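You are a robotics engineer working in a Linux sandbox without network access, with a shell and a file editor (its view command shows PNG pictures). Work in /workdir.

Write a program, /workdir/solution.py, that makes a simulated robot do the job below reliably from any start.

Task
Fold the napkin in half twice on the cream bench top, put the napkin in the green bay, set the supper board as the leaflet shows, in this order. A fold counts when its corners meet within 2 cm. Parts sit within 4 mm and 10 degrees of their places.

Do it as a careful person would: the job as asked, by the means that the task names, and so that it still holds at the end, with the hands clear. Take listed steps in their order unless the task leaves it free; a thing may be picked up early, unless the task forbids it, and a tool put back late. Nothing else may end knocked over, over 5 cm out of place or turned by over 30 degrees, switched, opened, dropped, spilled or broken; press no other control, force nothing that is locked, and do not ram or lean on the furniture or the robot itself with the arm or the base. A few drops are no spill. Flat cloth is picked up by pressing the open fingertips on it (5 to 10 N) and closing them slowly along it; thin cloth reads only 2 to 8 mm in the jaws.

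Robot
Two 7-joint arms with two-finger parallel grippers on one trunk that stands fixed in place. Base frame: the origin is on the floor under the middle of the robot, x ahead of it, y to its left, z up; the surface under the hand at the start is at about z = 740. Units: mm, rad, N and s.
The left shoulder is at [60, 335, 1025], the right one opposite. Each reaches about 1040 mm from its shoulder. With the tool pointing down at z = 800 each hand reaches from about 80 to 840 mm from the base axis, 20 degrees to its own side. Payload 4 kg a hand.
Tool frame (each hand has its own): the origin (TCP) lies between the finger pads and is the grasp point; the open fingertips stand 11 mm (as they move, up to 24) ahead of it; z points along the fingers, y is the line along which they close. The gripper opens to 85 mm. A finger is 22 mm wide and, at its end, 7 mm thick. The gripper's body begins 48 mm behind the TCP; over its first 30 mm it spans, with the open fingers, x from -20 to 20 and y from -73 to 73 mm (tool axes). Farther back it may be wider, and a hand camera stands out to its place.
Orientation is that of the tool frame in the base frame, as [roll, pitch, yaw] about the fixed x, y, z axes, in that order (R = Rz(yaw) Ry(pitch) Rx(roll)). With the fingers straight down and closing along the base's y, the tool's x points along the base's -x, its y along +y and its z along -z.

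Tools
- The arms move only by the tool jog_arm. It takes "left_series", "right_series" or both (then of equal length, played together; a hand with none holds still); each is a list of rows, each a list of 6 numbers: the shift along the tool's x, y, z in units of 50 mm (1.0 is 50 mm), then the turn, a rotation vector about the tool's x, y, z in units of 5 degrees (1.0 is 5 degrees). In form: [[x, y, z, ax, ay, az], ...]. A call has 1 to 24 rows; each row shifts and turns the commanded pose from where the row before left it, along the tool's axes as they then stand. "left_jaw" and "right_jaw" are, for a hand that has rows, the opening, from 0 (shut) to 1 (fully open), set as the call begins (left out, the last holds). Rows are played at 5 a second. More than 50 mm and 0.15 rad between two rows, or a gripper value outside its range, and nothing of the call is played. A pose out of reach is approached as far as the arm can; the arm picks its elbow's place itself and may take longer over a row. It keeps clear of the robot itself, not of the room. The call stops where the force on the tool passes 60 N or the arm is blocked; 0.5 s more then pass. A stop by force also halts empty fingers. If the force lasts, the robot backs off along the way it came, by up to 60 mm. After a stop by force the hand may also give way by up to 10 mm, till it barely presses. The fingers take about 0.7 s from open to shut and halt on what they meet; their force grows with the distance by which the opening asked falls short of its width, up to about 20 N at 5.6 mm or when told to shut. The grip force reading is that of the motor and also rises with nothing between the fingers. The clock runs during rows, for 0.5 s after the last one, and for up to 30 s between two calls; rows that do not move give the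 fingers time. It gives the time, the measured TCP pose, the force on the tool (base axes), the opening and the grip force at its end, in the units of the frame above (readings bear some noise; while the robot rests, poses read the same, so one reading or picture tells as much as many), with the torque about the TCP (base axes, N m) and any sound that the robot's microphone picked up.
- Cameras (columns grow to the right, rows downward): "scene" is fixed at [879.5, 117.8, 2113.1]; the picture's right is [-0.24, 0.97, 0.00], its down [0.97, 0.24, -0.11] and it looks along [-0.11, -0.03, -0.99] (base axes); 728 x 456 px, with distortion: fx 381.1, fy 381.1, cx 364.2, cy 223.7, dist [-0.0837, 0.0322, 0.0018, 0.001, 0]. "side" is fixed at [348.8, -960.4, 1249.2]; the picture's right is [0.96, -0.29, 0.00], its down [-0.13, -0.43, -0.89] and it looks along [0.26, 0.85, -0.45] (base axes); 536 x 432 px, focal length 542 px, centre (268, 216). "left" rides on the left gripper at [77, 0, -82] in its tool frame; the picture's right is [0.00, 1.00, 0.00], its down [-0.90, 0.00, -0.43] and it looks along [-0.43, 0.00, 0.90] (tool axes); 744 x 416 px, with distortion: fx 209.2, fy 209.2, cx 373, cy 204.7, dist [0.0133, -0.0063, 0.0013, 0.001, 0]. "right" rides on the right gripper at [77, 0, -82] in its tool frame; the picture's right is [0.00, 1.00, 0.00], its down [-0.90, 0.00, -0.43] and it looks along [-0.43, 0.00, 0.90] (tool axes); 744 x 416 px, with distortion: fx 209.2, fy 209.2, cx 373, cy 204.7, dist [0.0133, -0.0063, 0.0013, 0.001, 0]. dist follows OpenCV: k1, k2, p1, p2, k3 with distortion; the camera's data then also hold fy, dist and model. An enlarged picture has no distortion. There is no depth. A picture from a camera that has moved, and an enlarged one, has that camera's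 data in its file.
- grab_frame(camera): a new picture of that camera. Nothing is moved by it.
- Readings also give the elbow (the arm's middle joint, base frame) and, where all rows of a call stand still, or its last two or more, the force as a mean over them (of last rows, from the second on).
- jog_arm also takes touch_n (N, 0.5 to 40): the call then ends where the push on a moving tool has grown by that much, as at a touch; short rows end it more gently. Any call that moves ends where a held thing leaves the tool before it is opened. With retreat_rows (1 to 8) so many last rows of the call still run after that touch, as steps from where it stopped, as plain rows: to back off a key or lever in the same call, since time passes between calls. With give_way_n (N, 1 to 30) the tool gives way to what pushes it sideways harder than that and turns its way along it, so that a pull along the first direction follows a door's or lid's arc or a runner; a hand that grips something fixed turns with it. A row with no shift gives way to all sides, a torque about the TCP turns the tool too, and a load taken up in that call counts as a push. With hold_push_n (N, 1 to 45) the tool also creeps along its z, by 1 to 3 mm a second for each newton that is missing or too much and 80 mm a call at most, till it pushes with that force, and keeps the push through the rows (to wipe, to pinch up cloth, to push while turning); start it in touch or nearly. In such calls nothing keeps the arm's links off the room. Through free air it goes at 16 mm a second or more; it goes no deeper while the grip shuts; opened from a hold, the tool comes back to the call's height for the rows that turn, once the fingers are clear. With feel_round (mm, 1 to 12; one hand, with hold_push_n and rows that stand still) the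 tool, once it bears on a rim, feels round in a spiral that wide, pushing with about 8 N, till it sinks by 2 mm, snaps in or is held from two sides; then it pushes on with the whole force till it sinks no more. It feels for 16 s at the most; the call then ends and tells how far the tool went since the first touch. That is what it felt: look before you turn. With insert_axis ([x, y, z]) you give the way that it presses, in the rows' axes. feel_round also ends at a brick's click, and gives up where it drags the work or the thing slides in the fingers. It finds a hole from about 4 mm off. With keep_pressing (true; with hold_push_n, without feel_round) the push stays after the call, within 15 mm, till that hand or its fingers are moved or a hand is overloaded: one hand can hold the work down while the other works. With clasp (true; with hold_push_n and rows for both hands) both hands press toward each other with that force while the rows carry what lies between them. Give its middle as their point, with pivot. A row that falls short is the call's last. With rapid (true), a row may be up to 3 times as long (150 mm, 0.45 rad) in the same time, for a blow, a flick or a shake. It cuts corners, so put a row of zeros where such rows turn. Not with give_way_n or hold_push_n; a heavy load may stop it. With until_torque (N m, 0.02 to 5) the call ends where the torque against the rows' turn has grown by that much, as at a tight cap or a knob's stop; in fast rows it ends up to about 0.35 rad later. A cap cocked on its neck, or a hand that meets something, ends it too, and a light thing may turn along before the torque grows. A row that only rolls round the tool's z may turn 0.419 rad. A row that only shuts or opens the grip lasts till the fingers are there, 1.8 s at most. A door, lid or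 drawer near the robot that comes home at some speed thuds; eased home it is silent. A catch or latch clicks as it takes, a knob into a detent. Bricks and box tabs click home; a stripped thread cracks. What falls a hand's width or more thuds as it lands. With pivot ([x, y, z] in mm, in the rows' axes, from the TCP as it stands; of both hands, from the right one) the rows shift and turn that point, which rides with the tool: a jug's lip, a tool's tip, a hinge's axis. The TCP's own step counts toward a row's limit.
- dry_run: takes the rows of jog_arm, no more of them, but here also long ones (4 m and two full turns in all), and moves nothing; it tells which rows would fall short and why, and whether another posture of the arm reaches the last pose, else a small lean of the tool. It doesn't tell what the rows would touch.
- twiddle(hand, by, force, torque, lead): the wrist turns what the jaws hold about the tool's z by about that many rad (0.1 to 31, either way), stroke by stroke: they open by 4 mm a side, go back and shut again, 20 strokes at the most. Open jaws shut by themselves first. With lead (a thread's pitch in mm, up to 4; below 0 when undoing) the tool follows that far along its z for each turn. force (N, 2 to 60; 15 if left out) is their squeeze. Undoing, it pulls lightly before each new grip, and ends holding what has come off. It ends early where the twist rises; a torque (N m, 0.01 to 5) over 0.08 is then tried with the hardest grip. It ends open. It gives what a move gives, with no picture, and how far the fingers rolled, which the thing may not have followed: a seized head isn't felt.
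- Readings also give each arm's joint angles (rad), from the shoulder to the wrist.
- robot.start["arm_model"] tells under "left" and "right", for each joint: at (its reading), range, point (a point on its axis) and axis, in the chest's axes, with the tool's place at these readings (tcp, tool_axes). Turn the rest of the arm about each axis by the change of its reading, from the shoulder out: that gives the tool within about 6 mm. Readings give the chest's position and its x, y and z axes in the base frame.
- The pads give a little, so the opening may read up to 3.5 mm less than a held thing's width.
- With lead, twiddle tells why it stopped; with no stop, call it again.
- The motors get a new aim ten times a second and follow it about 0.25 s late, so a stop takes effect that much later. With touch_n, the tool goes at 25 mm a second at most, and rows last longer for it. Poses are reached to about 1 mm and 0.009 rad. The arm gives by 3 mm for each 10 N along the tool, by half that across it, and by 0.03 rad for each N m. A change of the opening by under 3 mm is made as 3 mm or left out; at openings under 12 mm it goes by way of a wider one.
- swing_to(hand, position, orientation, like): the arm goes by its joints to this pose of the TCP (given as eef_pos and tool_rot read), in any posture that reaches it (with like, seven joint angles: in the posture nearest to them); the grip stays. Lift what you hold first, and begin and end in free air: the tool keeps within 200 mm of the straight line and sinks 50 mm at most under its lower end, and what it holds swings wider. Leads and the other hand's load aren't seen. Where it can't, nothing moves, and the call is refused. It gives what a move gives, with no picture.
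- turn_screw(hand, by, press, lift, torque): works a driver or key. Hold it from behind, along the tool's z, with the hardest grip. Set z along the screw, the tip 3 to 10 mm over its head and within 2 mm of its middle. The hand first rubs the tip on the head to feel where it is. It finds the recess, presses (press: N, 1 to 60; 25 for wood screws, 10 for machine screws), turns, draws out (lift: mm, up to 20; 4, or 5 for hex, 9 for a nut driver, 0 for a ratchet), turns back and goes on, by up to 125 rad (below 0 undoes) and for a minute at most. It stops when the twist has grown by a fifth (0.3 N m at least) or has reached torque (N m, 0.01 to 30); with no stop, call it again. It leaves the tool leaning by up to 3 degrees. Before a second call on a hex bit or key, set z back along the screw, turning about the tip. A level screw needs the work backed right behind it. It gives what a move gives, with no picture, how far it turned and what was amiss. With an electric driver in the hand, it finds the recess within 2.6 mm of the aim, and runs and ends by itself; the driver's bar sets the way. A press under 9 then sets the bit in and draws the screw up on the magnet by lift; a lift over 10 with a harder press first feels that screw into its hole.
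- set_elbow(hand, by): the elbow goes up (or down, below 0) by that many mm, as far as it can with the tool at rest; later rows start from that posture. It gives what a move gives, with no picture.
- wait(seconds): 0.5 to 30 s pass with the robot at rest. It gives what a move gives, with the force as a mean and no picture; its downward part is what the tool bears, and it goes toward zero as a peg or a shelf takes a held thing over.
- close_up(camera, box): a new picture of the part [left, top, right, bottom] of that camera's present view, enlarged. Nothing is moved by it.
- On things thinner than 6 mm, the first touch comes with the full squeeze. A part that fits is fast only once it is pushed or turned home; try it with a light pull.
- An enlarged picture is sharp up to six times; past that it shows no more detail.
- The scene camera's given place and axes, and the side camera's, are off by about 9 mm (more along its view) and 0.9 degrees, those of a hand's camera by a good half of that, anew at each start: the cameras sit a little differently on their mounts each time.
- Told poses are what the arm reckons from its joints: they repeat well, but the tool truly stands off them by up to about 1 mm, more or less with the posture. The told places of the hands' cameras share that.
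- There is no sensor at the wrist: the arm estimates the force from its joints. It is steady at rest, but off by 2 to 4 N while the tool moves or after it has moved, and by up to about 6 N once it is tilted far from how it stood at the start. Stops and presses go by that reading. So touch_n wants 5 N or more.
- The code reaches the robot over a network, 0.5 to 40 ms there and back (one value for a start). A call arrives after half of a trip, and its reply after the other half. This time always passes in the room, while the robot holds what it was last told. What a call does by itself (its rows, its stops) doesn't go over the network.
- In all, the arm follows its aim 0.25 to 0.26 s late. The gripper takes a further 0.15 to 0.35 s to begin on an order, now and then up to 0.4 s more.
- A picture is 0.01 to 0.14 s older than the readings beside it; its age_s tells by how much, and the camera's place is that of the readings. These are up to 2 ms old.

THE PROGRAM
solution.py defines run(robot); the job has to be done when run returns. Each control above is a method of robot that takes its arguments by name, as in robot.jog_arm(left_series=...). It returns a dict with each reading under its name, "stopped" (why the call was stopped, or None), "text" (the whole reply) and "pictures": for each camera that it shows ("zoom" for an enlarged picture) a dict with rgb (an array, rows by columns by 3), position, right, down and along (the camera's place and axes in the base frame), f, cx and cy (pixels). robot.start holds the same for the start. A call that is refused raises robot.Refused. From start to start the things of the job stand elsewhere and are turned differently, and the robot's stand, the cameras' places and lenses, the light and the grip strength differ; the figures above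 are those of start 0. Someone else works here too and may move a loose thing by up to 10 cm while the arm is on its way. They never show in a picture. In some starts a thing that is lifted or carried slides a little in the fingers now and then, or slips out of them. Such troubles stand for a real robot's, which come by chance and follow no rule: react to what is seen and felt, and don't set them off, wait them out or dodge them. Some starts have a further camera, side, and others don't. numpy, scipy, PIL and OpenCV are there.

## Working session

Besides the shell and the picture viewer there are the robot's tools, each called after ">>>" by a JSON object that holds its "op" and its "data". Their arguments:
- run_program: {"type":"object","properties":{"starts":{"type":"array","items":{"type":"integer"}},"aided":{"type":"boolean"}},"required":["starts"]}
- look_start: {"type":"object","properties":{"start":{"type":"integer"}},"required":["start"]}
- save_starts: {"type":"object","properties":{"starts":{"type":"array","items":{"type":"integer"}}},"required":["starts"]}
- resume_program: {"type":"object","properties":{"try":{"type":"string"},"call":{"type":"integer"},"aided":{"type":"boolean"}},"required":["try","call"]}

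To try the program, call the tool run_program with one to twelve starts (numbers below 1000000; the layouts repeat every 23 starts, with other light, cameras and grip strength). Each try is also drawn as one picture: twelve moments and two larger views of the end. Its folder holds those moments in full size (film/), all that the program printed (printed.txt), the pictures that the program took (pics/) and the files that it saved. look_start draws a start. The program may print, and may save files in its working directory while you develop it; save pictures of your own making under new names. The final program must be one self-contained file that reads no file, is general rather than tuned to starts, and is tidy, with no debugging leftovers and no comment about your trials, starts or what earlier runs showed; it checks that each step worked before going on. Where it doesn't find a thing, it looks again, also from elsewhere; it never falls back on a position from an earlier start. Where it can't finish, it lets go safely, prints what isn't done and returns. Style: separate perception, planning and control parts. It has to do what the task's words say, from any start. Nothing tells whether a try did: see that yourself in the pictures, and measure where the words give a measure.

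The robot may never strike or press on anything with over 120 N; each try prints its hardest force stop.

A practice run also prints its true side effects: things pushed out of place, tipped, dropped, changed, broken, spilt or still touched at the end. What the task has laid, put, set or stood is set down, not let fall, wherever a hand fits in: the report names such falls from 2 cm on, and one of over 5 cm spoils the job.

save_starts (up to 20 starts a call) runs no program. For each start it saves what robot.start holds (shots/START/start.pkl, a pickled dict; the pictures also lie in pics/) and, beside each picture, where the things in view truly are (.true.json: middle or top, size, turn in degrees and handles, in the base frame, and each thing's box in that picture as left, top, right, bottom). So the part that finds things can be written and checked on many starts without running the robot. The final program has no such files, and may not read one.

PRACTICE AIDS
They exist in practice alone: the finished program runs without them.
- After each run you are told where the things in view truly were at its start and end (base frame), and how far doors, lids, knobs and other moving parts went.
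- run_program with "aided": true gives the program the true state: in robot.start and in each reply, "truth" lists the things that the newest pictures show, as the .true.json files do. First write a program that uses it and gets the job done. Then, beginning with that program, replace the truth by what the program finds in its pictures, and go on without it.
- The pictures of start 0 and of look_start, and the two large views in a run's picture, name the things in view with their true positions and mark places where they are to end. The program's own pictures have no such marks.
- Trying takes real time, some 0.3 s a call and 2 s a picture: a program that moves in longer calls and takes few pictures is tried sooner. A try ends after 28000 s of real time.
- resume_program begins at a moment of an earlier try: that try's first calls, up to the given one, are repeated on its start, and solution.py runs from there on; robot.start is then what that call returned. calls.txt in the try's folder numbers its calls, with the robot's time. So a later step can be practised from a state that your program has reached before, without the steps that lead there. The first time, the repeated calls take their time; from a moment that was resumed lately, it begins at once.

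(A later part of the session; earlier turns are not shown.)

```bash
cd /workdir; cat src/6*.py
```

```text
# ---------------------------------------------------------------- the napkin: pulling and sliding it

OVERHANG = 110.0    # how far past the bench's end a corner may be drawn
LEG = 170.0         # the longest slide between two looks


def fingertips(point, axes, opening=0.0):
    """The tool's pose that puts the lowest part of its fingertips at a point."""
    low = np.clip(-axes[2, :2] / 0.05, -1, 1) * (0.9 * PAD, 5)
    return Pose(point - axes @ [*low, tip_length(opening)], axes)


class Room:
    """Where on the bench top there is room for the napkin."""

    def __init__(self, world):
        self.world, self.bench = world, world.bench

    def inside(self, points, aside=0.0):
        """How far points lie within the bench's edges; `aside` moves its two ends out."""
        return (np.divide(BENCH_SIZE, 2) + (0, aside) - np.abs(self.bench.into(points)[..., :2])).min(-1)

    def free_side(self, near, margin=0.0):
        """The way to the end of the bench, near a point, that nothing stands on, and where along it that end begins."""
        columns, board = self.world.columns[1:], self.world.board
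        way = self.bench.R[:, 1] * np.sign((near - board.p) @ self.bench.R[:, 1])
        return way, np.max(columns[:, :2] @ way[:2] + columns[:, 2], initial=board.p @ way + BOARD_HALF[0] + margin)

    def free_end(self, points, near, aside=0.0):
        """How far points lie within that end of the bench."""
        way, limit = self.free_side(near, 40)
        return np.minimum(points @ way - limit, self.inside(points, aside))


def least_lean(arm, points, sides, opening=0.0):
    """How much the tool must lean toward `sides` to put its fingertips at points; arrays broadcast."""
    leans = np.arange(0, 1.5, 0.025)
    offset = (points - arm.shoulder)[..., None, :]
    length = WRIST + tip_length(opening)
    stretch = np.sqrt((offset[..., 0] - length * np.sin(leans) * np.cos(sides)[..., None]) ** 2
                      + (offset[..., 1] - length * np.sin(leans) * np.sin(sides)[..., None]) ** 2
                      + (offset[..., 2] + length * np.cos(leans)) ** 2)
    return np.where(stretch < REACH - 3, leans, 2.0).min(-1)


def held_pose(arm, held, point, axes):
    """The tool's pose with what it holds at a point, tilted as little as the arm's reach allows."""
    sides = arm.outward(point) + np.pi / 2 + np.radians(np.arange(-80, 81, 5))
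    tilts = -(np.arange(0, 1.5, 0.02)[:, None, None] * toward(sides)).reshape(-1, 3)
    options = Rotation.from_rotvec(tilts).as_matrix() @ axes
    stretch = np.linalg.norm(point - options @ (held + (0, 0, WRIST)) - arm.shoulder, axis=1)
    best = options[np.argmin((tilts ** 2).sum(1) + np.maximum(stretch - REACH, 0))]
    return Pose(point - best @ held, best)


@dataclass
class Pull:
    """A pull on the napkin: the points that the fingers pass, and which way its corner points at each."""
    points: np.ndarray
    headings: np.ndarray

    def poses(self, arm, inward=0.0, height=22.0):
        """The tool's pose for the pinch, `inward` from the first point, and its poses on the way."""
        spot, turns = self.points[0], self.headings - self.headings[0]
        twists = turns - [wrap(arm.outward(point) - arm.outward(spot)) for point in self.points]

        def effort(offset):
            side = self.headings[0] + offset
            twist = np.abs(wrap(side - arm.outward(spot)) + twists).max()
            return (least_lean(arm, spot, np.array(side)) + 0.4 * abs(wrap(offset, np.pi))
                    + 0.05 * twist + 2 * max(0.0, twist - 2.5))

        side = self.headings[0] + min(np.arange(16) * np.pi / 8, key=effort)
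        grasp = spot - inward * toward(self.headings[0])
        pinch = fingertips(grasp, tool_axes(side, float(least_lean(arm, grasp, np.array(side)))))
        return [pinch] + [held_pose(arm, pinch.into(spot), point + UP * height, tool_axes(side + turn))
                          for point, turn in zip(self.points[1:], turns[1:])]


def plan_pull(arm, room, cloth, tip, worth, overhang=OVERHANG):
    """The score of the best pull on a tip, and that pull.

    The napkin is taken to follow like a trailer. `worth` rates pulls by how far they turn the napkin
    and how far they draw it out. It may pass the bench's ends by `overhang`.
    """
    start = tip.spot
    offsets, bends, breaks = (each.ravel() for each in np.meshgrid(
        np.radians(np.arange(-90, 91, 10)), np.linspace(-0.008, 0.008, 17), (0, 8, 16)))
    points, axles = np.tile(start, (len(bends), 1)), np.tile(above(cloth.middle), (len(bends), 1))
    length = np.full(len(bends), norm(start - axles[0]))
    first, heading = bearing(start - axles[0]), tip.outward + offsets
    width = np.abs((cloth.outline - cloth.middle) @ toward(first + np.pi / 2)).max()
    tail = cloth.depth(cloth.middle, first)
    gain, alive = np.zeros(len(bends)), np.ones(len(bends), bool)
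    trace, best = [(points, np.zeros(len(bends)))], (0.0, 0, 0)

    def margins(ahead):
        aside = np.cross(UP, ahead) * np.minimum(width + 0.15 * gain, max(width, 190))[:, None]
        body = np.stack([axles + aside, axles - aside, axles - ahead * tail, points + INSET * ahead, points], 1)
        return room.free_end(body, cloth.middle, overhang) + (15, 15, 15, -20, -50)

    slack = np.minimum(margins(toward(first + gain)), 0)
    for index in range(1, 33):
        heading = heading + 20 * bends * (index > breaks)
        points = points + 20 * toward(heading)
        reach = np.linalg.norm(points - axles, axis=1)
        ahead = (points - axles) / reach[:, None]
        alive &= reach > length - 25
        more = np.maximum(reach - length, 0)
        gain, length = gain + more, np.minimum(length + 0.4 * more, np.maximum(length, DIAGONAL / 2 - INSET))
        axles = points - ahead * np.minimum(reach, length)[:, None]
        alive &= ((margins(ahead) > slack - 8).all(1) & (room.bench.into(points)[:, 0] < 200)
                  & (np.linalg.norm((points - arm.shoulder)[:, :2], axis=1) < REACH + 230))
        turns = trace[-1][1] + wrap(bearing(ahead) - first - trace[-1][1])
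        trace.append((points, turns))
        scores = (worth(turns, gain) - 2 * index - 20 * np.abs(offsets) - 1000 * np.abs(bends)
                  - 0.4 * np.maximum(-room.inside(points), 0))
        scores[~alive | (np.abs(turns) > 2.7)] = -1
        best = max(best, (scores.max(), int(scores.argmax()), index))
    score, choice, count = best
    points, turns = (np.array([step[k][choice] for step in trace[:count + 1]]) for k in (0, 1))
    return score, Pull(points, tip.outward + turns)


def plan_opening(arm, room, cloth, last):
    """The pull that is likeliest to open the napkin further, or None. `last` is the pull before it, if any.

    One that ends away from the robot is preferred, for the hem that trails then faces the front edge.
    """
    tips = [tip for tip in cloth.tips() if room.inside(tip.spot, OVERHANG + 40) > 10]
    options = [(0.0, None)]
    for tip in tips[:6]:
        wanted = 2 * (DIAGONAL - cloth.depth(tip.p, tip.outward)) + 40

        def worth(turns, gain):
            return np.minimum(gain, wanted) * (1 + 0.2 * np.cos(tip.outward + turns - room.bench.yaw))

        score, pull = plan_pull(arm, room, cloth, tip, worth, OVERHANG if last else -25)
        trust = 1.0 if tip.lattice > 0.55 else 0.7 if tip.true else 0.2
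        fresh = last is None or norm(tip.spot - last.points[-1]) > 70
        options.append((score * trust * (1.0 if fresh else 0.25), pull))
    return max(options, key=price)[1]


def plan_peel(arm, hem, opening):
    """The pinch on the top layer at a hem, and the tool poses that turn that layer back like a page."""
    spot, inward = above(hem.frame.out([25, 0, 0])), hem.frame.R[:, 0]
    side = arm.outward(spot) + wrap(hem.frame.yaw + np.pi / 2 - arm.outward(spot), np.pi)
    pinch = fingertips(spot, tool_axes(side, float(least_lean(arm, spot, np.array(side), opening))))
    stops = ((10, 40, 0), (55, 92, 0.1), (125, 110, 0.2), (190, 75, 0.3), (225, 24, 0.3))
    return [pinch.raised(5)] + [held_pose(arm, pinch.into(spot), spot + run * inward + height * UP,
                                          rot(tilt * np.cross(inward, UP)) @ pinch.R) for run, height, tilt in stops]


def shove_poses(arm, frames, opening):
    """Tool poses that press on the cloth and take it along through these frames."""
    points = np.array([frame.p for frame in frames])
    turns = np.unwrap([frame.yaw for frame in frames])
    options = [arm.outward(points.mean(0)) + offset + turns - turns.mean() for offset in np.radians([0, 20, -20, 40, -40])]
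    sides = min(options, key=lambda each: least_lean(arm, points, each, opening).max())
    lean = least_lean(arm, points, sides, opening).max()
    return [fingertips(point, tool_axes(side, lean), opening) for point, side in zip(points, sides)]


def between(*frames):
    """Frames at short steps along the way through these."""
    return [frames[0]] + [first.blend(second, share) for first, second in zip(frames, frames[1:]) for share in np.arange(1, 6) / 5]


def strain(arm, points):
    """The lean that it takes an arm to press on the farthest of these points."""
    return float(least_lean(arm, points, arm.outward(points)).max())


def distances(hem, goal):
    """How far a hem's corners are from their places, if it is to lie in a frame."""
    return np.linalg.norm(hem.corners() - hem.at(goal).corners(), axis=1)


def plan_slide(arms, hem, goal):
    """One slide that takes a whole hem toward a frame.

    Returns the frames that each pressing hand goes through, and the hem as it should then lie. Both
    hands slide a corner each if they reach; else one draws a corner, and the other corner trails.
    """
    aim = hem.frame.blend(goal, min(1.0, LEG / max(distances(hem, goal).max(), 1.0)))
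    depths = np.where(aim.into(hem.corners())[:, 0] < -4, 125, 48)      # cloth can be pulled, but not pushed
    ways = {hand: [frame.along(depth, side * (hem.half - 25 + 0.6 * index)) for index, frame in enumerate(between(hem.frame, aim))]
            for hand, side, depth in zip(HANDS, SIDES, depths)}
    if (max(strain(arms[hand], np.array([frame.p for frame in way])) for hand, way in ways.items()) < 0.75
            and abs(wrap(hem.frame.yaw - goal.yaw)) < 1.2):
        return ways, hem.at(aim)
    corners, goals, options = hem.corners(), hem.at(goal.along(55)).corners(), []
    for hand, index, turn, length in product(HANDS, (0, 1), np.radians(np.arange(-30, 111, 10)), np.arange(50, LEG + 1, 30)):
        side, ends = SIDES[index], corners.copy()
        shift = length * toward(hem.frame.yaw + side * (np.pi / 2 + turn))
        for _ in range(8):
            ends[index] += shift / 8
            ends[1 - index] = ends[index] + 2 * hem.half * unit(ends[1 - index] - ends[index])
        start, after = hem.frame.along(35, side * (hem.half - 30)), Hem.between(*ends)
        end = after.frame.along(35, side * (hem.half - 30))
        cost = (np.linalg.norm(ends - goals, axis=1).sum() + 300 * max(0.0, strain(arms[hand], np.array([start.p, end.p])) - 0.4)
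                + 5 * np.maximum(30 - goal.into(ends)[:, 0], 0).sum() + 5 * np.maximum(np.abs(goal.into(ends)[:, 1]) - np.maximum(
                    np.abs(goal.into(corners)[:, 1]), hem.half), 0).sum())
        options.append((cost, {hand: between(start, end)}, after))
    return min(options, key=price)[1:]


# ---------------------------------------------------------------- the napkin: holding it by both faces

LIP = 21.0          # how far a hem is made to hang over the bench's front edge
DOUBLE_LIP = 17.0   # and one of two layers, the lower of which droops more
APEX = 33.0         # and the corner of the folded napkin
NEAREST = 295.0     # the nearest that the wrist should come to the shoulder
PLATE = ((50.0, 0.0), (118.0, 455.0))   # middle and half sizes of the plate that the arms stand on, level with the bench

# Stops of the lower fingertip: x from the front edge, height, and the opening. It comes in under the drooping
# hem and swings that up, then stays put as the fingers close. It never slides inward, or the cloth would buckle.
JAWS = 64.0
DEPTH = 17.0        # how far within a hem the fingertips end
PLOUGH = 40.0       # a curled corner buckles if it is lifted straight, so the finger rises this far beside it
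BENEATH = ((-14, -36, JAWS), (-4, -33, JAWS))
CLOSING = ((-3, -5, JAWS), (-3, -4, 46), (-3, -3, 29), (-3, -1, 14), (-3, 1, 0))
# Stops of the shut fingertips: x from the front edge, height, and the tilt that is wished for.
HANGING = ((0, 50, 0.3), (-10, 150, 0.5), (-30, 325, 1.2))
DRAPING = ((-30, 235, 1.2), (50, 230, 1.2))
LAYING = ((130, 195, 1.0), (220, 160, 0.75), (205, 130, 0.7), (150, 115, 0.7), (100, 75, 0.7))
SLACK = 16.0        # how much farther a single layer is drawn, since it sags more
RAISING = ((150, 130, 0.7), (130, 240, 0.8), (50, 325, 1.0), (-30, 325, 1.2))
# The same, with x from where the fingertips end.
LANDING = ((18, 42, 0.7), (3, 28, 0.7), (6, 18, 0.7))
LEAVING = ((-36, 32, 0.7), (-50, 130, 0.7))
BEDDING = ((220, 260, 0.8), (220, 195, 0.8), (185, 172, 0.8), (135, 148, 0.8), (85, 112, 0.8), (38, 65, 0.9), (10, 34, 0.9), (0, 22, 0.9))
QUITTING = ((-32, 48, 0.9), (-45, 130, 0.9))


@dataclass
class Clamp:
    """A hand's hold on both faces of the cloth, in a level frame whose x axis points into the cloth.

    The fingers stand at `y`, swung about their closing line. They tilt about the frame's y axis alone.
    """
    hand: str
    arm: Arm
    y: float
    swing: float
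    tilt: float     # as it takes hold
    facing: int     # the sign of y on the camera's side
    plough: float   # how far the lower finger goes along under the hem, outward to its place

    @property
    def rising(self):
        """The same where the lower finger rises. The hand gets there mostly by swinging about its wrist."""
        inward = np.sign(self.swing) * self.plough
        return replace(self, y=self.y + inward, swing=self.swing + inward / 400)

    @property
    def back(self):
        """How far the middle of the fingertips stays behind a stop's x, so that their corner does."""
        return 3 + PAD * abs(np.sin(self.swing))

    def under(self, frame, x, height, opening):
        """The tool's pose with the foremost corner of its lower fingertip at a stop."""
        shut = self.pose(frame, x + 3, height)
        return shut.along(0, np.sign(shut.R[2, 1]) * opening / 2, tip_length(0) - tip_length(opening))

    def entry(self, frame):
        """The tool's poses from over the front edge down past the hem. It comes in the way that it points."""
        low = self.rising.under(frame, *BENEATH[0])
        back = low.moved(-28 / np.cos(self.swing) * toward(frame.yaw + self.swing))
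        return [self.pose(frame, 10, 190, self.tilt + 0.25), back.raised(90), back, low]

    def scoop(self, frame, hold):
        """The tool's poses that swing the hem up. The finger rubs to and fro, so that no layer sticks on it."""
        first, last = np.array(BENEATH[1]), np.array(CLOSING[0])
        return [self.rising.under(frame.blend(hold, share).along(0, aside), *first + share * (last - first))
                for share, aside in zip(np.linspace(0, 1, 9), (0, 6, -6, 6, -6, 6, -6, 6, 0))] + [self.under(hold, *last)]

    def pose(self, frame, x, height, tilt=None):
        axes = (frame.R @ rot([0, self.tilt if tilt is None else tilt, 0]) @ spin(self.swing)
                @ np.array([[0, 0, 1], [self.facing, 0, 0], [0, self.facing, 0]]))
        return Pose(frame.out([x - self.back, self.y, height]) - tip_length(0) * axes[:, 2], axes)

    def tilts(self, frame, stops):
        """The tilts nearest to those wished for that the arm reaches with its gripper off the surface, and their cost."""
        x, height, wish = np.array(stops, float).T[..., None]
        tilts, length = np.arange(0.1, 1.35, 0.025), WRIST + tip_length(0)
        ahead, down = np.cos(self.swing) * np.cos(tilts), np.cos(self.swing) * np.sin(tilts)
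        shoulder = frame.into(self.arm.shoulder)
        stretch = np.sqrt((x - self.back - length * ahead - shoulder[0]) ** 2 + (height + length * down - shoulder[2]) ** 2
                          + (self.y - length * np.sin(self.swing) - shoulder[1]) ** 2)
        sunk = 68 * np.cos(tilts) - 72 * down - height + 4
        costs = 0.3 * np.abs(tilts - wish) + 0.05 * outside(stretch, NEAREST, REACH - 5) + 0.5 * np.maximum(sunk, 0)
        return tilts[costs.argmin(1)], costs.min(1).sum()

    def poses(self, frame, stops):
        return [self.pose(frame, x, height, tilt) for (x, height, _), tilt in zip(stops, self.tilts(frame, stops)[0])]

    def width(self):
        """How far the hand's camera stands out toward the other hand."""
        return 100 * np.cos(self.swing) - 96 * abs(np.sin(self.swing))


def shifted(stops, by):
    return tuple((x + by, height, tilt) for x, height, tilt in stops)


def outside(values, low, high):
    return np.maximum(np.maximum(low - values, values - high), 0)


def taking_cost(arms, room, clamp, frame):
    """How awkward it is to take hold at the front edge: for the arm's reach, the robot's body and what stands beside the bench."""
    wrist = lathe([(46, z) for z in range(-120, -361, -40)], 8)
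    poses = clamp.entry(frame) + [clamp.under(frame, *CLOSING[0])]
    points = np.vstack([pose.out(np.vstack([gripper_points(JAWS), wrist])) for pose in poses[2:]])
    plate = np.maximum((np.abs(points[:, :2] - PLATE[0]) - PLATE[1]).max(1), points[:, 2] - TOP)
    bases = [np.linalg.norm((points - arm.shoulder)[:, :2], axis=1).min() - 50 for arm in arms.values()]
    beside = np.maximum(BENCH_SIZE[1] / 2 - np.abs(room.bench.into(points)[:, 1]), points[:, 2] - TOP)
    stretch = np.array([clamp.arm.stretch(pose) for pose in poses])
    return (0.1 * outside(np.array([plate.min(), beside.min(), *bases]), 18, np.inf).sum()
            + 0.05 * outside(stretch, NEAREST - 15, REACH).sum() + 1.2 * (clamp.tilt - 0.25) + 0.6 * clamp.swing ** 2)


def clamp_options(arms, room, frame, hand, reach, inward=1, plough=0.0):
    """The ways for a hand to take hold of cloth that ends so far to its side of a frame, each with its cost.

    Its camera is on the other hand's side, unless `inward` is -1.
    """
    side = SIDES[HANDS.index(hand)]
    for swing, tilt in product(np.arange(0.1, 1.01, 0.1), (0.25, 0.4, 0.55, 0.7)):
        clamp = Clamp(hand, arms[hand], side * max(reach - 15 - 12 * swing, 0), -side * swing, tilt, -side * inward, plough)
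        yield taking_cost(arms, room, clamp, frame), clamp


def hold_frame(hem, front):
    """The frame, in place of one on the front edge, in which the fingers close on a hem that hangs over it."""
    x, y, _ = front.into(hem.corners()).T
    return Hem.between(*front.out(np.c_[np.minimum(x + DEPTH + 3, 0), y, np.zeros(2)])).frame


def plan_clamps(arms, room, frame, half, ploughing=None):
    """The cost of folding from a hem that overhangs the front edge at a frame, and each hand's hold for that.

    Of a hem of two layers, `ploughing` is the hand at the open corner.
    """
    stops = HANGING + DRAPING + shifted(LAYING, SLACK * (half > SIDE / 3)) + shifted(LANDING, 45)
    options = [[(cost + clamp.tilts(frame, stops)[1], clamp)
                for cost, clamp in clamp_options(arms, room, frame, hand, half, plough=PLOUGH * (hand == ploughing))]
               for hand in HANDS]
    return min(((left[0] + right[0] + 0.1 * max(0.0, 18 + left[1].width() + right[1].width() - left[1].y + right[1].y),
                 (left[1], right[1])) for left, right in product(*options)), key=price)


def stations(room, front, near, half):
    """The frames on the front edge, at the bench's free end, with this much room to each side."""
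    way, limit = room.free_side(near)
    first = limit - front.p @ way + half + 22
    last = (room.bench.p - front.p) @ way + BENCH_SIZE[1] / 2 - half
    return [front.moved(way * shift) for shift in np.arange(first, max(last, first + 1), 20)]


def plan_station(arms, room, front, near, half, ploughing=None):
    """The frame on the front edge from which a hem of this half length is best folded."""
    frames = stations(room, front, near, half)
    costs = [plan_clamps(arms, room, frame, half, ploughing)[0] + max(0.0, 0.3 - 0.2 * index) + norm(frame.p - near) / 1500
             for index, frame in enumerate(frames)]
    DBG("  station", half, front.into(frames[np.argmin(costs)].p)[1].round(), np.round(costs, 1).tolist())
    return frames[np.argmin(costs)]


@dataclass
class Delivery:
    """How the folded napkin goes to the bay. Both frames are where its open corner is held, with x along its diagonal."""
    clamp: Clamp
    station: Pose
    bed: Pose

    def way(self, station):
        """The tool's poses from the front edge to over the bay."""
        top = BEDDING[0][1] + DECK
        start, end = station.along(30), self.bed.along(BEDDING[0][0], 0, -DECK)
        carry = [pose for frame in between(start, end)[:-1] for pose in self.clamp.poses(frame, [(0, top, 0.8)])]
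        return self.clamp.poses(station, HANGING[:2]) + carry + self.clamp.poses(self.bed, BEDDING[:1])

    def rehearsal(self):
        """The tool's poses in outline, from before it takes hold till it has let go."""
        return [*self.clamp.entry(self.station)[2:], *self.way(self.station), *self.clamp.poses(self.bed, BEDDING[3::2] + QUITTING)]


def plan_deliveries(arms, room, front, near):
    """The ways to lay the folded napkin in the bay, the best first: one for each hand, side of its camera and diagonal."""
    world, options = room.world, {}
    bay = Pose.level(world.board.out(BAY_MIDDLE), world.board.yaw, DECK)
    beds = [bay.turned(np.pi / 4 + turn * np.pi / 2).along(APEX - SQUARE_DIAGONAL / 2 + 3) for turn in range(4)]
    for hand, inward, station in product(HANDS, SIDES, stations(room, front, near, SQUARE_DIAGONAL / 2 + 15)[::2]):
        for cost, clamp in clamp_options(arms, room, station, hand, 0, inward):
            cost += clamp.tilts(station, HANGING[:2] + ((30, 272, 0.8),))[1] + norm(station.p - near) / 1500 - 0.15 * inward
            for index, bed in enumerate(beds):
                bedding = clamp.tilts(bed, BEDDING + QUITTING)[1] + 0.2 * wrap(bed.yaw - front.yaw) ** 2
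                options.setdefault((hand, inward, index), []).append((cost + bedding, Delivery(clamp, station, bed)))

    def crowding(plan):
        """Grows as the gripper comes near a part in the end, or the arm has to pan far on the way."""
        points = np.vstack([pose.out(gripper_points(16)[24:]) for pose in plan.clamp.poses(plan.bed, BEDDING[-1:] + QUITTING[:1])])
        pans = [plan.clamp.arm.outward(pose.out([0, 0, -WRIST])) for pose in plan.way(plan.station)]
        return 0.1 * max(0.0, 10 - world.clearance(points)) + max(0.0, np.ptp(np.unwrap(pans)) - 1.2)

    best = [min(((cost + crowding(plan), plan) for cost, plan in sorted(group, key=price)[:30]), key=price)
            for group in options.values()]
    best.sort(key=price)
    DBG("  delivery", [(p.clamp.hand[0], round(c, 2), p.clamp.facing, round(p.clamp.swing, 1), p.clamp.tilt, round(front.into(p.station.p)[1]), round(np.degrees(wrap(p.bed.yaw - front.yaw)))) for c, p in best[:5]])
    return [plan for cost, plan in best if cost < best[0][0] + 2.5]
```

```bash
cd /workdir; cat src/9*.py
```

```text
ROUNDS = 20         # moves that it may take to bring a hem to the front edge
ATTEMPTS = 6        # tries at each fold
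NAPKIN_STEPS = ("the first fold", "the second fold", "the napkin in the bay")


class Folder:
    """Folds the napkin twice and lays it in the bay.

    For each fold a hem is slid out over the bench's front edge. Both hands take it by its faces, let
    the cloth hang, draw it onto the bench over that edge, and bring the hem down on the opposite one.
    """

    def __init__(self, place, world):
        self.place, self.rig, self.room = place, place.rig, Room(world)
        self.middle = self.find()
        self.hands = sorted(HANDS, key=lambda hand: -norm(self.middle - self.rig.arms[hand].shoulder))
        self.hand = self.hands[1]
        self.arm, self.side = self.rig.arms[self.hand], SIDES[HANDS.index(self.hand)]
        self.front = self.locate_front()
        self.last = None    # the latest pull on the crumpled napkin
        self.done = 0       # how many of the napkin's steps are done

    def find(self):
        """Where the napkin lies, as the scene camera shows it, or else a hand's over either end of the bench."""
        rig, bench = self.rig, self.place.bench
        for end in (None, 330, -330, 0):
            if end is None:
                rig.rest(*HANDS)
                view = rig.look("scene")
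            else:
                point = bench.out([-120, end, 0])
                hand = min(HANDS, key=lambda each: norm(point - rig.arms[each].shoulder))
                rig.rest(other(hand))
                view = rig.view_past_fingers(hand, point, 620)
            try:
                return Cloth(view, bench, 620).middle
            except Unseen:
                continue
        raise Failure("the napkin was not found")

    def locate_front(self):
        """A frame on the bench's front edge, near the napkin."""
        rough = self.place.bench.along(-BENCH_SIZE[0] / 2)
        rough = rough.along(0, rough.into(self.middle)[1])
        for inward, distance in ((60, 340), (110, 450), (160, 560)):
            front = find_front(self.rig.view_past_fingers(self.hand, rough.out([inward, 0, 0]), distance), rough)
            if front is not None:
                DBG("front", FRONT(front), rough.into(front.p))
                return front
        raise Failure("the bench's front edge was not found")

    def view(self, point, height, distance, hand=None):
        """The napkin, as it shows from above a point."""
        hand = hand or self.hand
        self.rig.rest(other(hand))
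        view = self.rig.view_past_fingers(hand, point, distance)
        cloth = Cloth(view, Pose.level(point, self.front.yaw, height), 380)
        DBG(SNAPC(view, cloth, self.place.bench))
        return cloth

    def look(self, height=2.0, distances=(620, 620, 680), hand=None):
        """The whole napkin, seen from above."""
        for distance in distances:
            try:
                cloth = self.view(self.middle, height, distance, hand)
            except Unseen:
                self.middle = self.find()
                cloth = self.view(self.middle, height, distance, hand)
            self.middle = (cloth.outline.min(0) + cloth.outline.max(0)) / 2
            if cloth.whole:
                break
        return cloth

    def sight(self, hem):
        """A close look at a hem that should lie about so."""
        self.middle = hem.frame.out([100, 0, 0])
        hem = self.view(hem.frame.out([70, 0, 0]), hem.height, 260 + hem.half).hem(hem, self.front)
        DBG("  hem", self.front.into(hem.corners())[:, :2].round().tolist(), np.round(hem.flaws), LOCAL(self.front))
        return hem

    # ------------------------------------------------------------ moving it on the bench

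    def pull(self, cloth):
        """Pinches a corner of the crumpled napkin and draws it along, so that the napkin opens."""
        rig, hand = self.rig, self.hand
        pull = self.last = plan_opening(self.arm, self.room, cloth, self.last)
        if pull is None:
            return
        DBG("  pull", self.front.into(pull.points[np.linspace(0, len(pull.points) - 1, 4).astype(int)])[:, :2].round().astype(int).tolist())
        for inward, opening in ((0, 42), (12, 54), (-6, 48)):
            if rig.drag(hand, pull.poses(self.arm, inward), opening, 8, 22):
                self.middle = pull.points[-1] - 160 * toward(pull.headings[-1])
                break
        rig.unpinch(hand, 38)

    def peel(self, hem):
        """Undoes a fold far enough to lay bare the hem beneath."""
        rig, hand = self.rig, self.hand
        DBG("PEEL", Spy.me.n)
        for opening in (34, 28, 40):
            if rig.drag(hand, plan_peel(self.arm, hem, opening), opening, 5, 18):
                break
        rig.unpinch(hand, 22)

    def slide(self, ways, opening, push):
        """Presses on the cloth with each hand that has a way, and takes it through that way's frames."""
        DBG("  slide", {h: self.front.into([w[0].p, w[-1].p])[:, :2].round().astype(int).tolist() for h, w in ways.items()})
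        self.rig.stroke({hand: shove_poses(self.rig.arms[hand], ways[hand], opening) for hand in self.hands if hand in ways},
                        opening, push)

    def shove(self, *frames, hand=None):
        """Slides the folded napkin as a whole through these frames."""
        self.slide({hand or self.hand: between(*frames)}, 66, 4)
        self.middle = frames[-1].p

    def overhang(self, hem, goal):
        """Slides a hem till it hangs over the front edge, in a frame nearby. Returns it as it then lies, or None."""
        half = hem.half
        for attempt in range(4 if hem.whole else 6):
            aim, misses = goal, goal.into(hem.corners())
            low, high = (-11 - 3 * attempt, 6) if hem.whole else (-2.5 - 0.1 * attempt ** 3, 3 + attempt / 2)
            if not outside(misses[:, 0], low, high).any() and abs(misses[:, 1].mean()) < 16:
                return hem
            if hem.whole:
                ways, hem = plan_slide(self.rig.arms, hem, goal)
                self.slide(ways, 10, 6)
            elif misses[:, 0].min() < low:      # the strip comes back only if it is drawn from behind
                aim = hem.frame.along(10 - misses[:, 0].min())
                self.shove(hem.frame.along(200, 0, hem.height), aim.along(200, 0, hem.height))
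            else:
                self.shove(hem.frame.along(68, 0, hem.height), aim.along(68, 0, hem.height))
            hem = self.sight(hem.at(aim))
            if abs(hem.half - half) > 20:
                break
        return None

    def fetch(self, bare):
        """Brings a whole hem over the front edge: the one that was left bare, if any, or else the best.

        Returns it, with the flaws that it showed while it lay flat.
        """
        goal = plan_station(self.rig.arms, self.room, self.front, self.front.p, SIDE / 2).along(-LIP)
        if bare is not None:
            hem = self.sight(bare)
            hanging = self.overhang(hem, goal) if hem.whole else None
            if hanging is not None:
                return replace(hanging, flaws=np.maximum(hem.flaws, hanging.flaws))
        for _ in range(ROUNDS):
            cloth = self.look()
            hem = min(cloth.hems(), key=lambda each: distances(each, goal).sum() + 30 * max(each.fault - 6, 0), default=None)
            DBG("  hems", hem and (self.front.into(hem.corners())[:, :2].round().tolist(), hem.flaws))
            if hem is None:
                self.pull(cloth)
                continue
            ways, after = plan_slide(self.rig.arms, hem, goal)
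            if distances(after, goal).max() > 1:
                self.slide(ways, 10, 6)
                self.middle = after.frame.out([130, 0, 0])
                continue
            hem = cloth.hem(hem, self.front)
            hanging = self.overhang(hem, goal)
            if hanging is not None:
                return replace(hanging, flaws=np.maximum(hem.flaws, hanging.flaws))
        raise Failure("no hem of the napkin could be laid bare")

    # ------------------------------------------------------------ holding it by its faces

    def carry(self, clamps, frame, stops, step=22.0):
        """Takes the hands through stops in a frame. Returns whether they all got to the last."""
        ways = {clamp.hand: clamp.poses(frame, stops) for clamp in clamps}
        self.rig.follow(ways, step=step)
        self.rig.pause(ways, 2)
        DBG("   at", stops[-1], [(round(norm(self.rig.pose(h).p - w[-1].p)), self.rig.width(h)) for h, w in ways.items()])
        return all(self.rig.is_at(hand, way[-1]) for hand, way in ways.items())

    def take(self, clamps, frame, hold):
        """Closes the fingers on the cloth that hangs over the front edge. Returns whether they all hold it.

        A hand that ploughs needs the other's room, and so goes down first.
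        """
        rig = self.rig
        for clamp in sorted(clamps, key=lambda each: self.hands.index(each.hand)):
            if not rig.swing(clamp.hand, clamp.entry(frame)[0]):
                rig.hover(clamp.hand, clamp.entry(frame)[0], JAWS, 200)
            DBG("   over", clamp.hand, round(clamp.swing, 1), clamp.tilt, np.round(rig.reading[clamp.hand + "_joint angles"], 2).tolist())
        entered = []
        for plough in sorted({clamp.plough for clamp in clamps}, reverse=True):
            group = [clamp for clamp in clamps if clamp.plough == plough]
            entered.append({clamp.hand: clamp.entry(frame) for clamp in group})
            rig.follow(entered[-1], step=20, opening=JAWS)
            if not all(rig.is_at(hand, way[-1]) for hand, way in entered[-1].items()):
                DBG("   not down", [rig.pose(h).p - w[-1].p for h, w in entered[-1].items()])
                break
            rig.follow({clamp.hand: clamp.scoop(frame, hold) for clamp in group}, step=6.5)
        else:
            if self.close(clamps, hold):
                return True
        for ways in reversed(entered):
            rig.follow({hand: way[-2::-1] for hand, way in ways.items()}, step=20)
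        return False

    def missed_layer(self, hand):
        """Whether cloth still hangs beneath a hand's shut fingers."""
        points = under_fingers(self.rig.pose(hand))
        share = cloth_mask(self.rig.look(hand, points), points).mean()
        DBG("   face", round(share, 2))
        return share > 0.25

    def close(self, clamps, hold):
        """Shuts the fingers on a hem that they have scooped up, and opens them again unless they hold every layer."""
        rig, hands = self.rig, [clamp.hand for clamp in clamps]
        for stop in CLOSING[1:]:
            rig.follow({clamp.hand: [clamp.under(hold, *stop)] for clamp in clamps}, step=5, opening=stop[2])
        rig.grip(hands, 0)
        DBG("   shut", [(rig.width(c.hand), rig.pose(c.hand).p - c.pose(hold, 0, 1).p, rig.reading[c.hand + "_ft_force"]) for c in clamps], TIPV(rig, self.hand if self.hand in hands else hands[0]), LOCAL(self.front))
        if rig.holds(*hands) and not any(self.missed_layer(clamp.hand) for clamp in clamps if clamp.plough):
            return True
        DBG("   not taken")
        rig.follow({clamp.hand: [clamp.under(hold, *CLOSING[2])] for clamp in clamps}, step=5, opening=CLOSING[2][2])
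        return False

    def lower_hem(self, expected):
        """The hem that lies beneath the hands. A corner is judged by its own hand's camera, or of a short hem by either."""
        views = {hand: self.rig.look(hand) for hand in HANDS}
        corners = []
        for hand, side in zip(HANDS, SIDES):
            near = expected.frame.along(30, side * (expected.half - 30), expected.height)
            found = [(expected.frame.out([0, side * expected.half, 0]), SIDE)]
            for camera in [hand] if expected.whole else HANDS:
                with suppress(Unseen):
                    found.append(Cloth(views[camera], near, 110).corner(expected, side, self.front))
            corners.append(min(found, key=lambda corner: corner[1]))
        points, flaws = zip(*corners)
        return Hem.between(*points, flaws)

    def double(self, hem, allowed):
        """Takes up a hem that hangs over the front edge, and lays it on the opposite one.

        If either is out of true by more than is allowed, it is laid well short of the other, which is
        then left bare to be taken next. Returns the lower hem, and whether the fold was made.
        """
        rig = self.rig
        frame = self.front.along(0, self.front.into(hem.frame.p)[1])
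        tucked = hem.whole and hem.fault > allowed      # then the corners are left free to fall open
        clamps = plan_clamps(rig.arms, self.room, frame, hem.half - 42 * tucked, None if hem.whole else self.hand)[1]
        hold = hold_frame(hem, self.front)
        if not self.take(clamps, frame, hold):
            return hem, False
        DBG("TAKEN", Spy.me.n)
        for stops in (HANGING, RAISING, RAISING):
            self.carry(clamps, frame, stops)
            DBG("   hang", SIDEV(rig, frame.out([-20, 0, 150]), 330), LOCAL(self.front))
            self.carry(clamps, frame, DRAPING + shifted(LAYING, SLACK * hem.whole))
            lower = self.lower_hem(Hem(frame.along(34), hem.half))
            DBG("   lower", self.front.into(lower.corners())[:, :2].round().tolist(), np.round(lower.flaws), SIDEV(rig, frame.out([80, 0, 30]), 240), LOCAL(self.front))
            made = rig.holds(*HANDS) and max(hem.fault, lower.fault) < allowed
            if lower.fault < allowed or not rig.holds(*HANDS):
                break
        if made:
            wider = np.clip(lower.half - hem.half, -5, 4)
            clamps = [replace(clamp, y=clamp.y + side * wider) for clamp, side in zip(clamps, SIDES)]
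        target = (lower.frame if made else frame.along(180)) @ hem.frame.inverse() @ hold
        self.carry(clamps, target, LANDING, 12)
        DBG("   down", LOCAL(self.front))
        rig.pause(HANDS, 4, 16)
        self.carry(clamps, target, LEAVING, 14)
        rig.rest(*self.hands)
        self.middle = frame.out([100, 0, 0])
        return lower, made

    # ------------------------------------------------------------ the folds

    def locate(self, yaw, height, hand=None):
        """Looks at the folded napkin. Returns the look, and the frame of its outline whose x axis is nearest to a direction."""
        cloth = self.look(height, (420, 540) if height < 6 else (340, 480), hand)
        frame = cloth.box()[0]
        return cloth, Pose.level(frame.p, yaw + wrap(frame.yaw - yaw, np.pi / 2), height)

    def fold_once(self):
        """Makes the first fold. Returns the strip's frame, with x from its open edge to its closed one."""
        lower = None
        for attempt in range(ATTEMPTS):
            lower, made = self.double(self.fetch(lower), 9 + attempt)
            if made:
                cloth, strip = self.locate(self.front.yaw, 5)
                flaws = [cloth.gap(strip.along(-75, side * 154), side, 1) for side in SIDES] + [cloth.askew(*STRIP)]
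                DBG("FOLD1", Spy.me.n, np.round(flaws), LOCAL(self.front))
                if max(flaws) < 19 + attempt:
                    return strip
                self.peel(lower)
        raise Failure("the first fold could not be made to meet")

    def fold_again(self, strip):
        """Makes the second fold. Returns the square's frame, with x from its open corner to its closed one."""
        station = plan_station(self.rig.arms, self.room, self.front, strip.p, STRIP[0] / 2, self.hand)
        pivot = min(stations(self.room, self.front, strip.p, 172), key=lambda each: norm(each.p - strip.p)).along(178, 0, 5)
        turn = -self.side * np.pi / 2
        lower = Hem(station.along(5 - DOUBLE_LIP), STRIP[0] / 2)
        self.shove(strip, pivot.along(-15).turned(turn / 3), pivot.turned(turn), lower.frame.along(STRIP[1] / 2, 0, 5).turned(turn))
        DBG("TURNED", Spy.me.n)
        for attempt in range(ATTEMPTS):
            hem, goal = self.sight(lower), station.along(min(2 * attempt, 4) - DOUBLE_LIP)
            hem = self.overhang(hem, goal) if abs(hem.half - STRIP[0] / 2) < 12 else None
            if hem is None:
                break
            lower, made = self.double(hem, 13 + attempt)
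            if made:
                cloth, square = self.locate(self.front.yaw, 8)
                flaws = cloth.gap(square.along(-75, self.side * 75), self.side, 2), cloth.askew(*SQUARE)
                DBG("FOLD2", Spy.me.n, np.round(flaws), LOCAL(self.front))
                if max(flaws) < 21 + attempt:
                    return square.turned(-self.side * np.pi / 4)
                self.peel(lower)
        raise Unfolded("the second fold could not be made to meet")

    # ------------------------------------------------------------ to the bay

    def diamond(self, yaw, height=8.0, hand=None):
        """The folded napkin's frame, with x along the diagonal that is nearest to a direction."""
        return self.locate(yaw + np.pi / 4, height, hand)[1].turned(-np.pi / 4)

    def choose_delivery(self, square):
        """The best way to the bay that the arm's joints allow."""
        rig = self.rig
        plans = plan_deliveries(rig.arms, self.room, self.front, square.p)
        for plan in plans:
            hand = plan.clamp.hand
            rig.rest(other(hand))
            if rig.swing(hand, plan.clamp.entry(plan.station)[0]) and rig.could_follow(hand, plan.rehearsal()):
                break
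        else:
            plan = plans[0]
        rig.rest(*HANDS)
        return plan

    def deliver(self, square):
        """Takes the folded napkin by its open corner, so that its corners stay together, and lays it in the bay."""
        rig = self.rig
        plan = self.choose_delivery(square)
        hand, goal = plan.clamp.hand, plan.station.along(SQUARE_DIAGONAL / 2 - APEX, 0, 8)
        self.shove(square, goal.along(45), goal)
        for _ in range(ATTEMPTS):
            square = self.diamond(goal.yaw)
            x, y, _ = goal.into(square.p)
            DBG("  diamond", Spy.me.n, round(x), round(y), round(np.degrees(wrap(square.yaw - goal.yaw))), LOCAL(self.front))
            if abs(x) > 7 or abs(y) > 20 or abs(wrap(square.yaw - goal.yaw)) > 0.12:
                self.shove(square, goal)
                continue
            station = plan.station.along(0, plan.station.into(square.out([APEX - SQUARE_DIAGONAL / 2, 0, 0]))[1])
            rig.rest(other(hand))
            if self.take([plan.clamp], station, station.along(-3)):
                break
        else:
            raise Failure("the folded napkin could not be taken up")
        plan.bed = plan.bed.along(-x - 3).turned(goal.yaw - square.yaw)
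        rig.move(hand, *plan.way(station), step=25, turn=0.1)
        self.bed(plan)
        self.settle_in_bay(hand)

    def bed(self, plan):
        """Lays the napkin, which hangs over the bay, down in it."""
        rig, clamp = self.rig, plan.clamp
        top = clamp.poses(plan.bed, BEDDING[:1])[0]
        for _ in range(2):
            rig.pause([clamp.hand], 3)
            DBG("   over bay", rig.width(clamp.hand), round(norm(rig.pose(clamp.hand).p - top.p)), np.round(rig.reading[clamp.hand + "_joint angles"], 2).tolist(), SIDEV(rig, plan.bed.out([120, 0, 120]), 300), LOCAL(plan.bed))
            if not rig.holds(clamp.hand):
                raise Unfolded("the napkin slipped out on its way to the bay")
            if norm(rig.pose(clamp.hand).p - top.p) < 70 and self.carry([clamp], plan.bed, BEDDING, 14):
                break
            rig.move(clamp.hand, top, step=20)
            rig.swing(clamp.hand, top)
        else:
            raise Failure("the bay is out of reach")
        DBG("   bedded", SIDEV(rig, plan.bed.out([70, 0, 20]), 220), LOCAL(plan.bed))
        rig.pause([clamp.hand], 4, 20)
        self.carry([clamp], plan.bed, QUITTING, 12)
        rig.rest(clamp.hand)

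    def settle_in_bay(self, hand):
        """Makes sure that the napkin lies flat within the bay's walls."""
        board = self.place.board
        bay = Pose.level(board.out(BAY_MIDDLE), board.yaw, DECK + 8)
        for _ in range(4):
            self.middle = bay.p
            cloth, square = self.locate(bay.yaw, DECK + 8, hand)
            beyond = np.abs(bay.into(cloth.outline)[:, :2]).max() - BAY_HALF
            DBG("  in bay", Spy.me.n, bay.into(square.p)[:2], round(np.degrees(wrap(square.yaw - bay.yaw))), round(beyond), round(cloth.askew(*SQUARE)), LOCAL(bay))
            if cloth.askew(*SQUARE) > 25 or norm(flat(square.p - bay.p)) > 60:
                break
            if beyond < -2:
                return
            self.shove(square, bay, hand=hand)
        raise Failure("the napkin does not lie folded in the bay")

    def fold_and_deliver(self):
        for _ in range(3):
            try:
                strip = self.fold_once()
                self.done = 1
                square = self.fold_again(strip)
                self.done = 2
                self.deliver(square)
                self.done = 3
                return
            except Unfolded as mishap:
                reason = str(mishap)
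                DBG("the napkin: again", reason)
                self.done, self.last = 0, None
                self.middle = self.find()
        raise Failure(reason)


def run(robot):
    rig, folder, setter = Rig(robot), None, None
    try:
        place = Workplace(rig)
        DBG('CAL[%r] = %r' % ((round(float(rig.lenses['left'].f), 1), round(float(rig.lenses['scene'].f), 1)), {c: (rig.mounts[c].round(4).tolist(), rig.tints[c].round(3).tolist()) for c in rig.mounts}))
        setter = Setter(place)
        setter.survey([step.kind for step in LEAFLET])
        folder = Folder(place, setter.world())
        folder.fold_and_deliver()
        DBG("DONE", Spy.me.n, Spy.me.time)
        setter.set_board()
    except (Failure, robot.Refused) as failure:
        left = [*NAPKIN_STEPS[folder.done if folder else 0:],
                *(f"the {step.kind.name}" for step in LEAFLET if not setter or step not in setter.seated)]
        print(f"Stopped, as {failure}. Not done: {', '.join(left)}.")
        DBG("the job failed:", failure)
    with suppress(robot.Refused):
        rig.stand_down()
```

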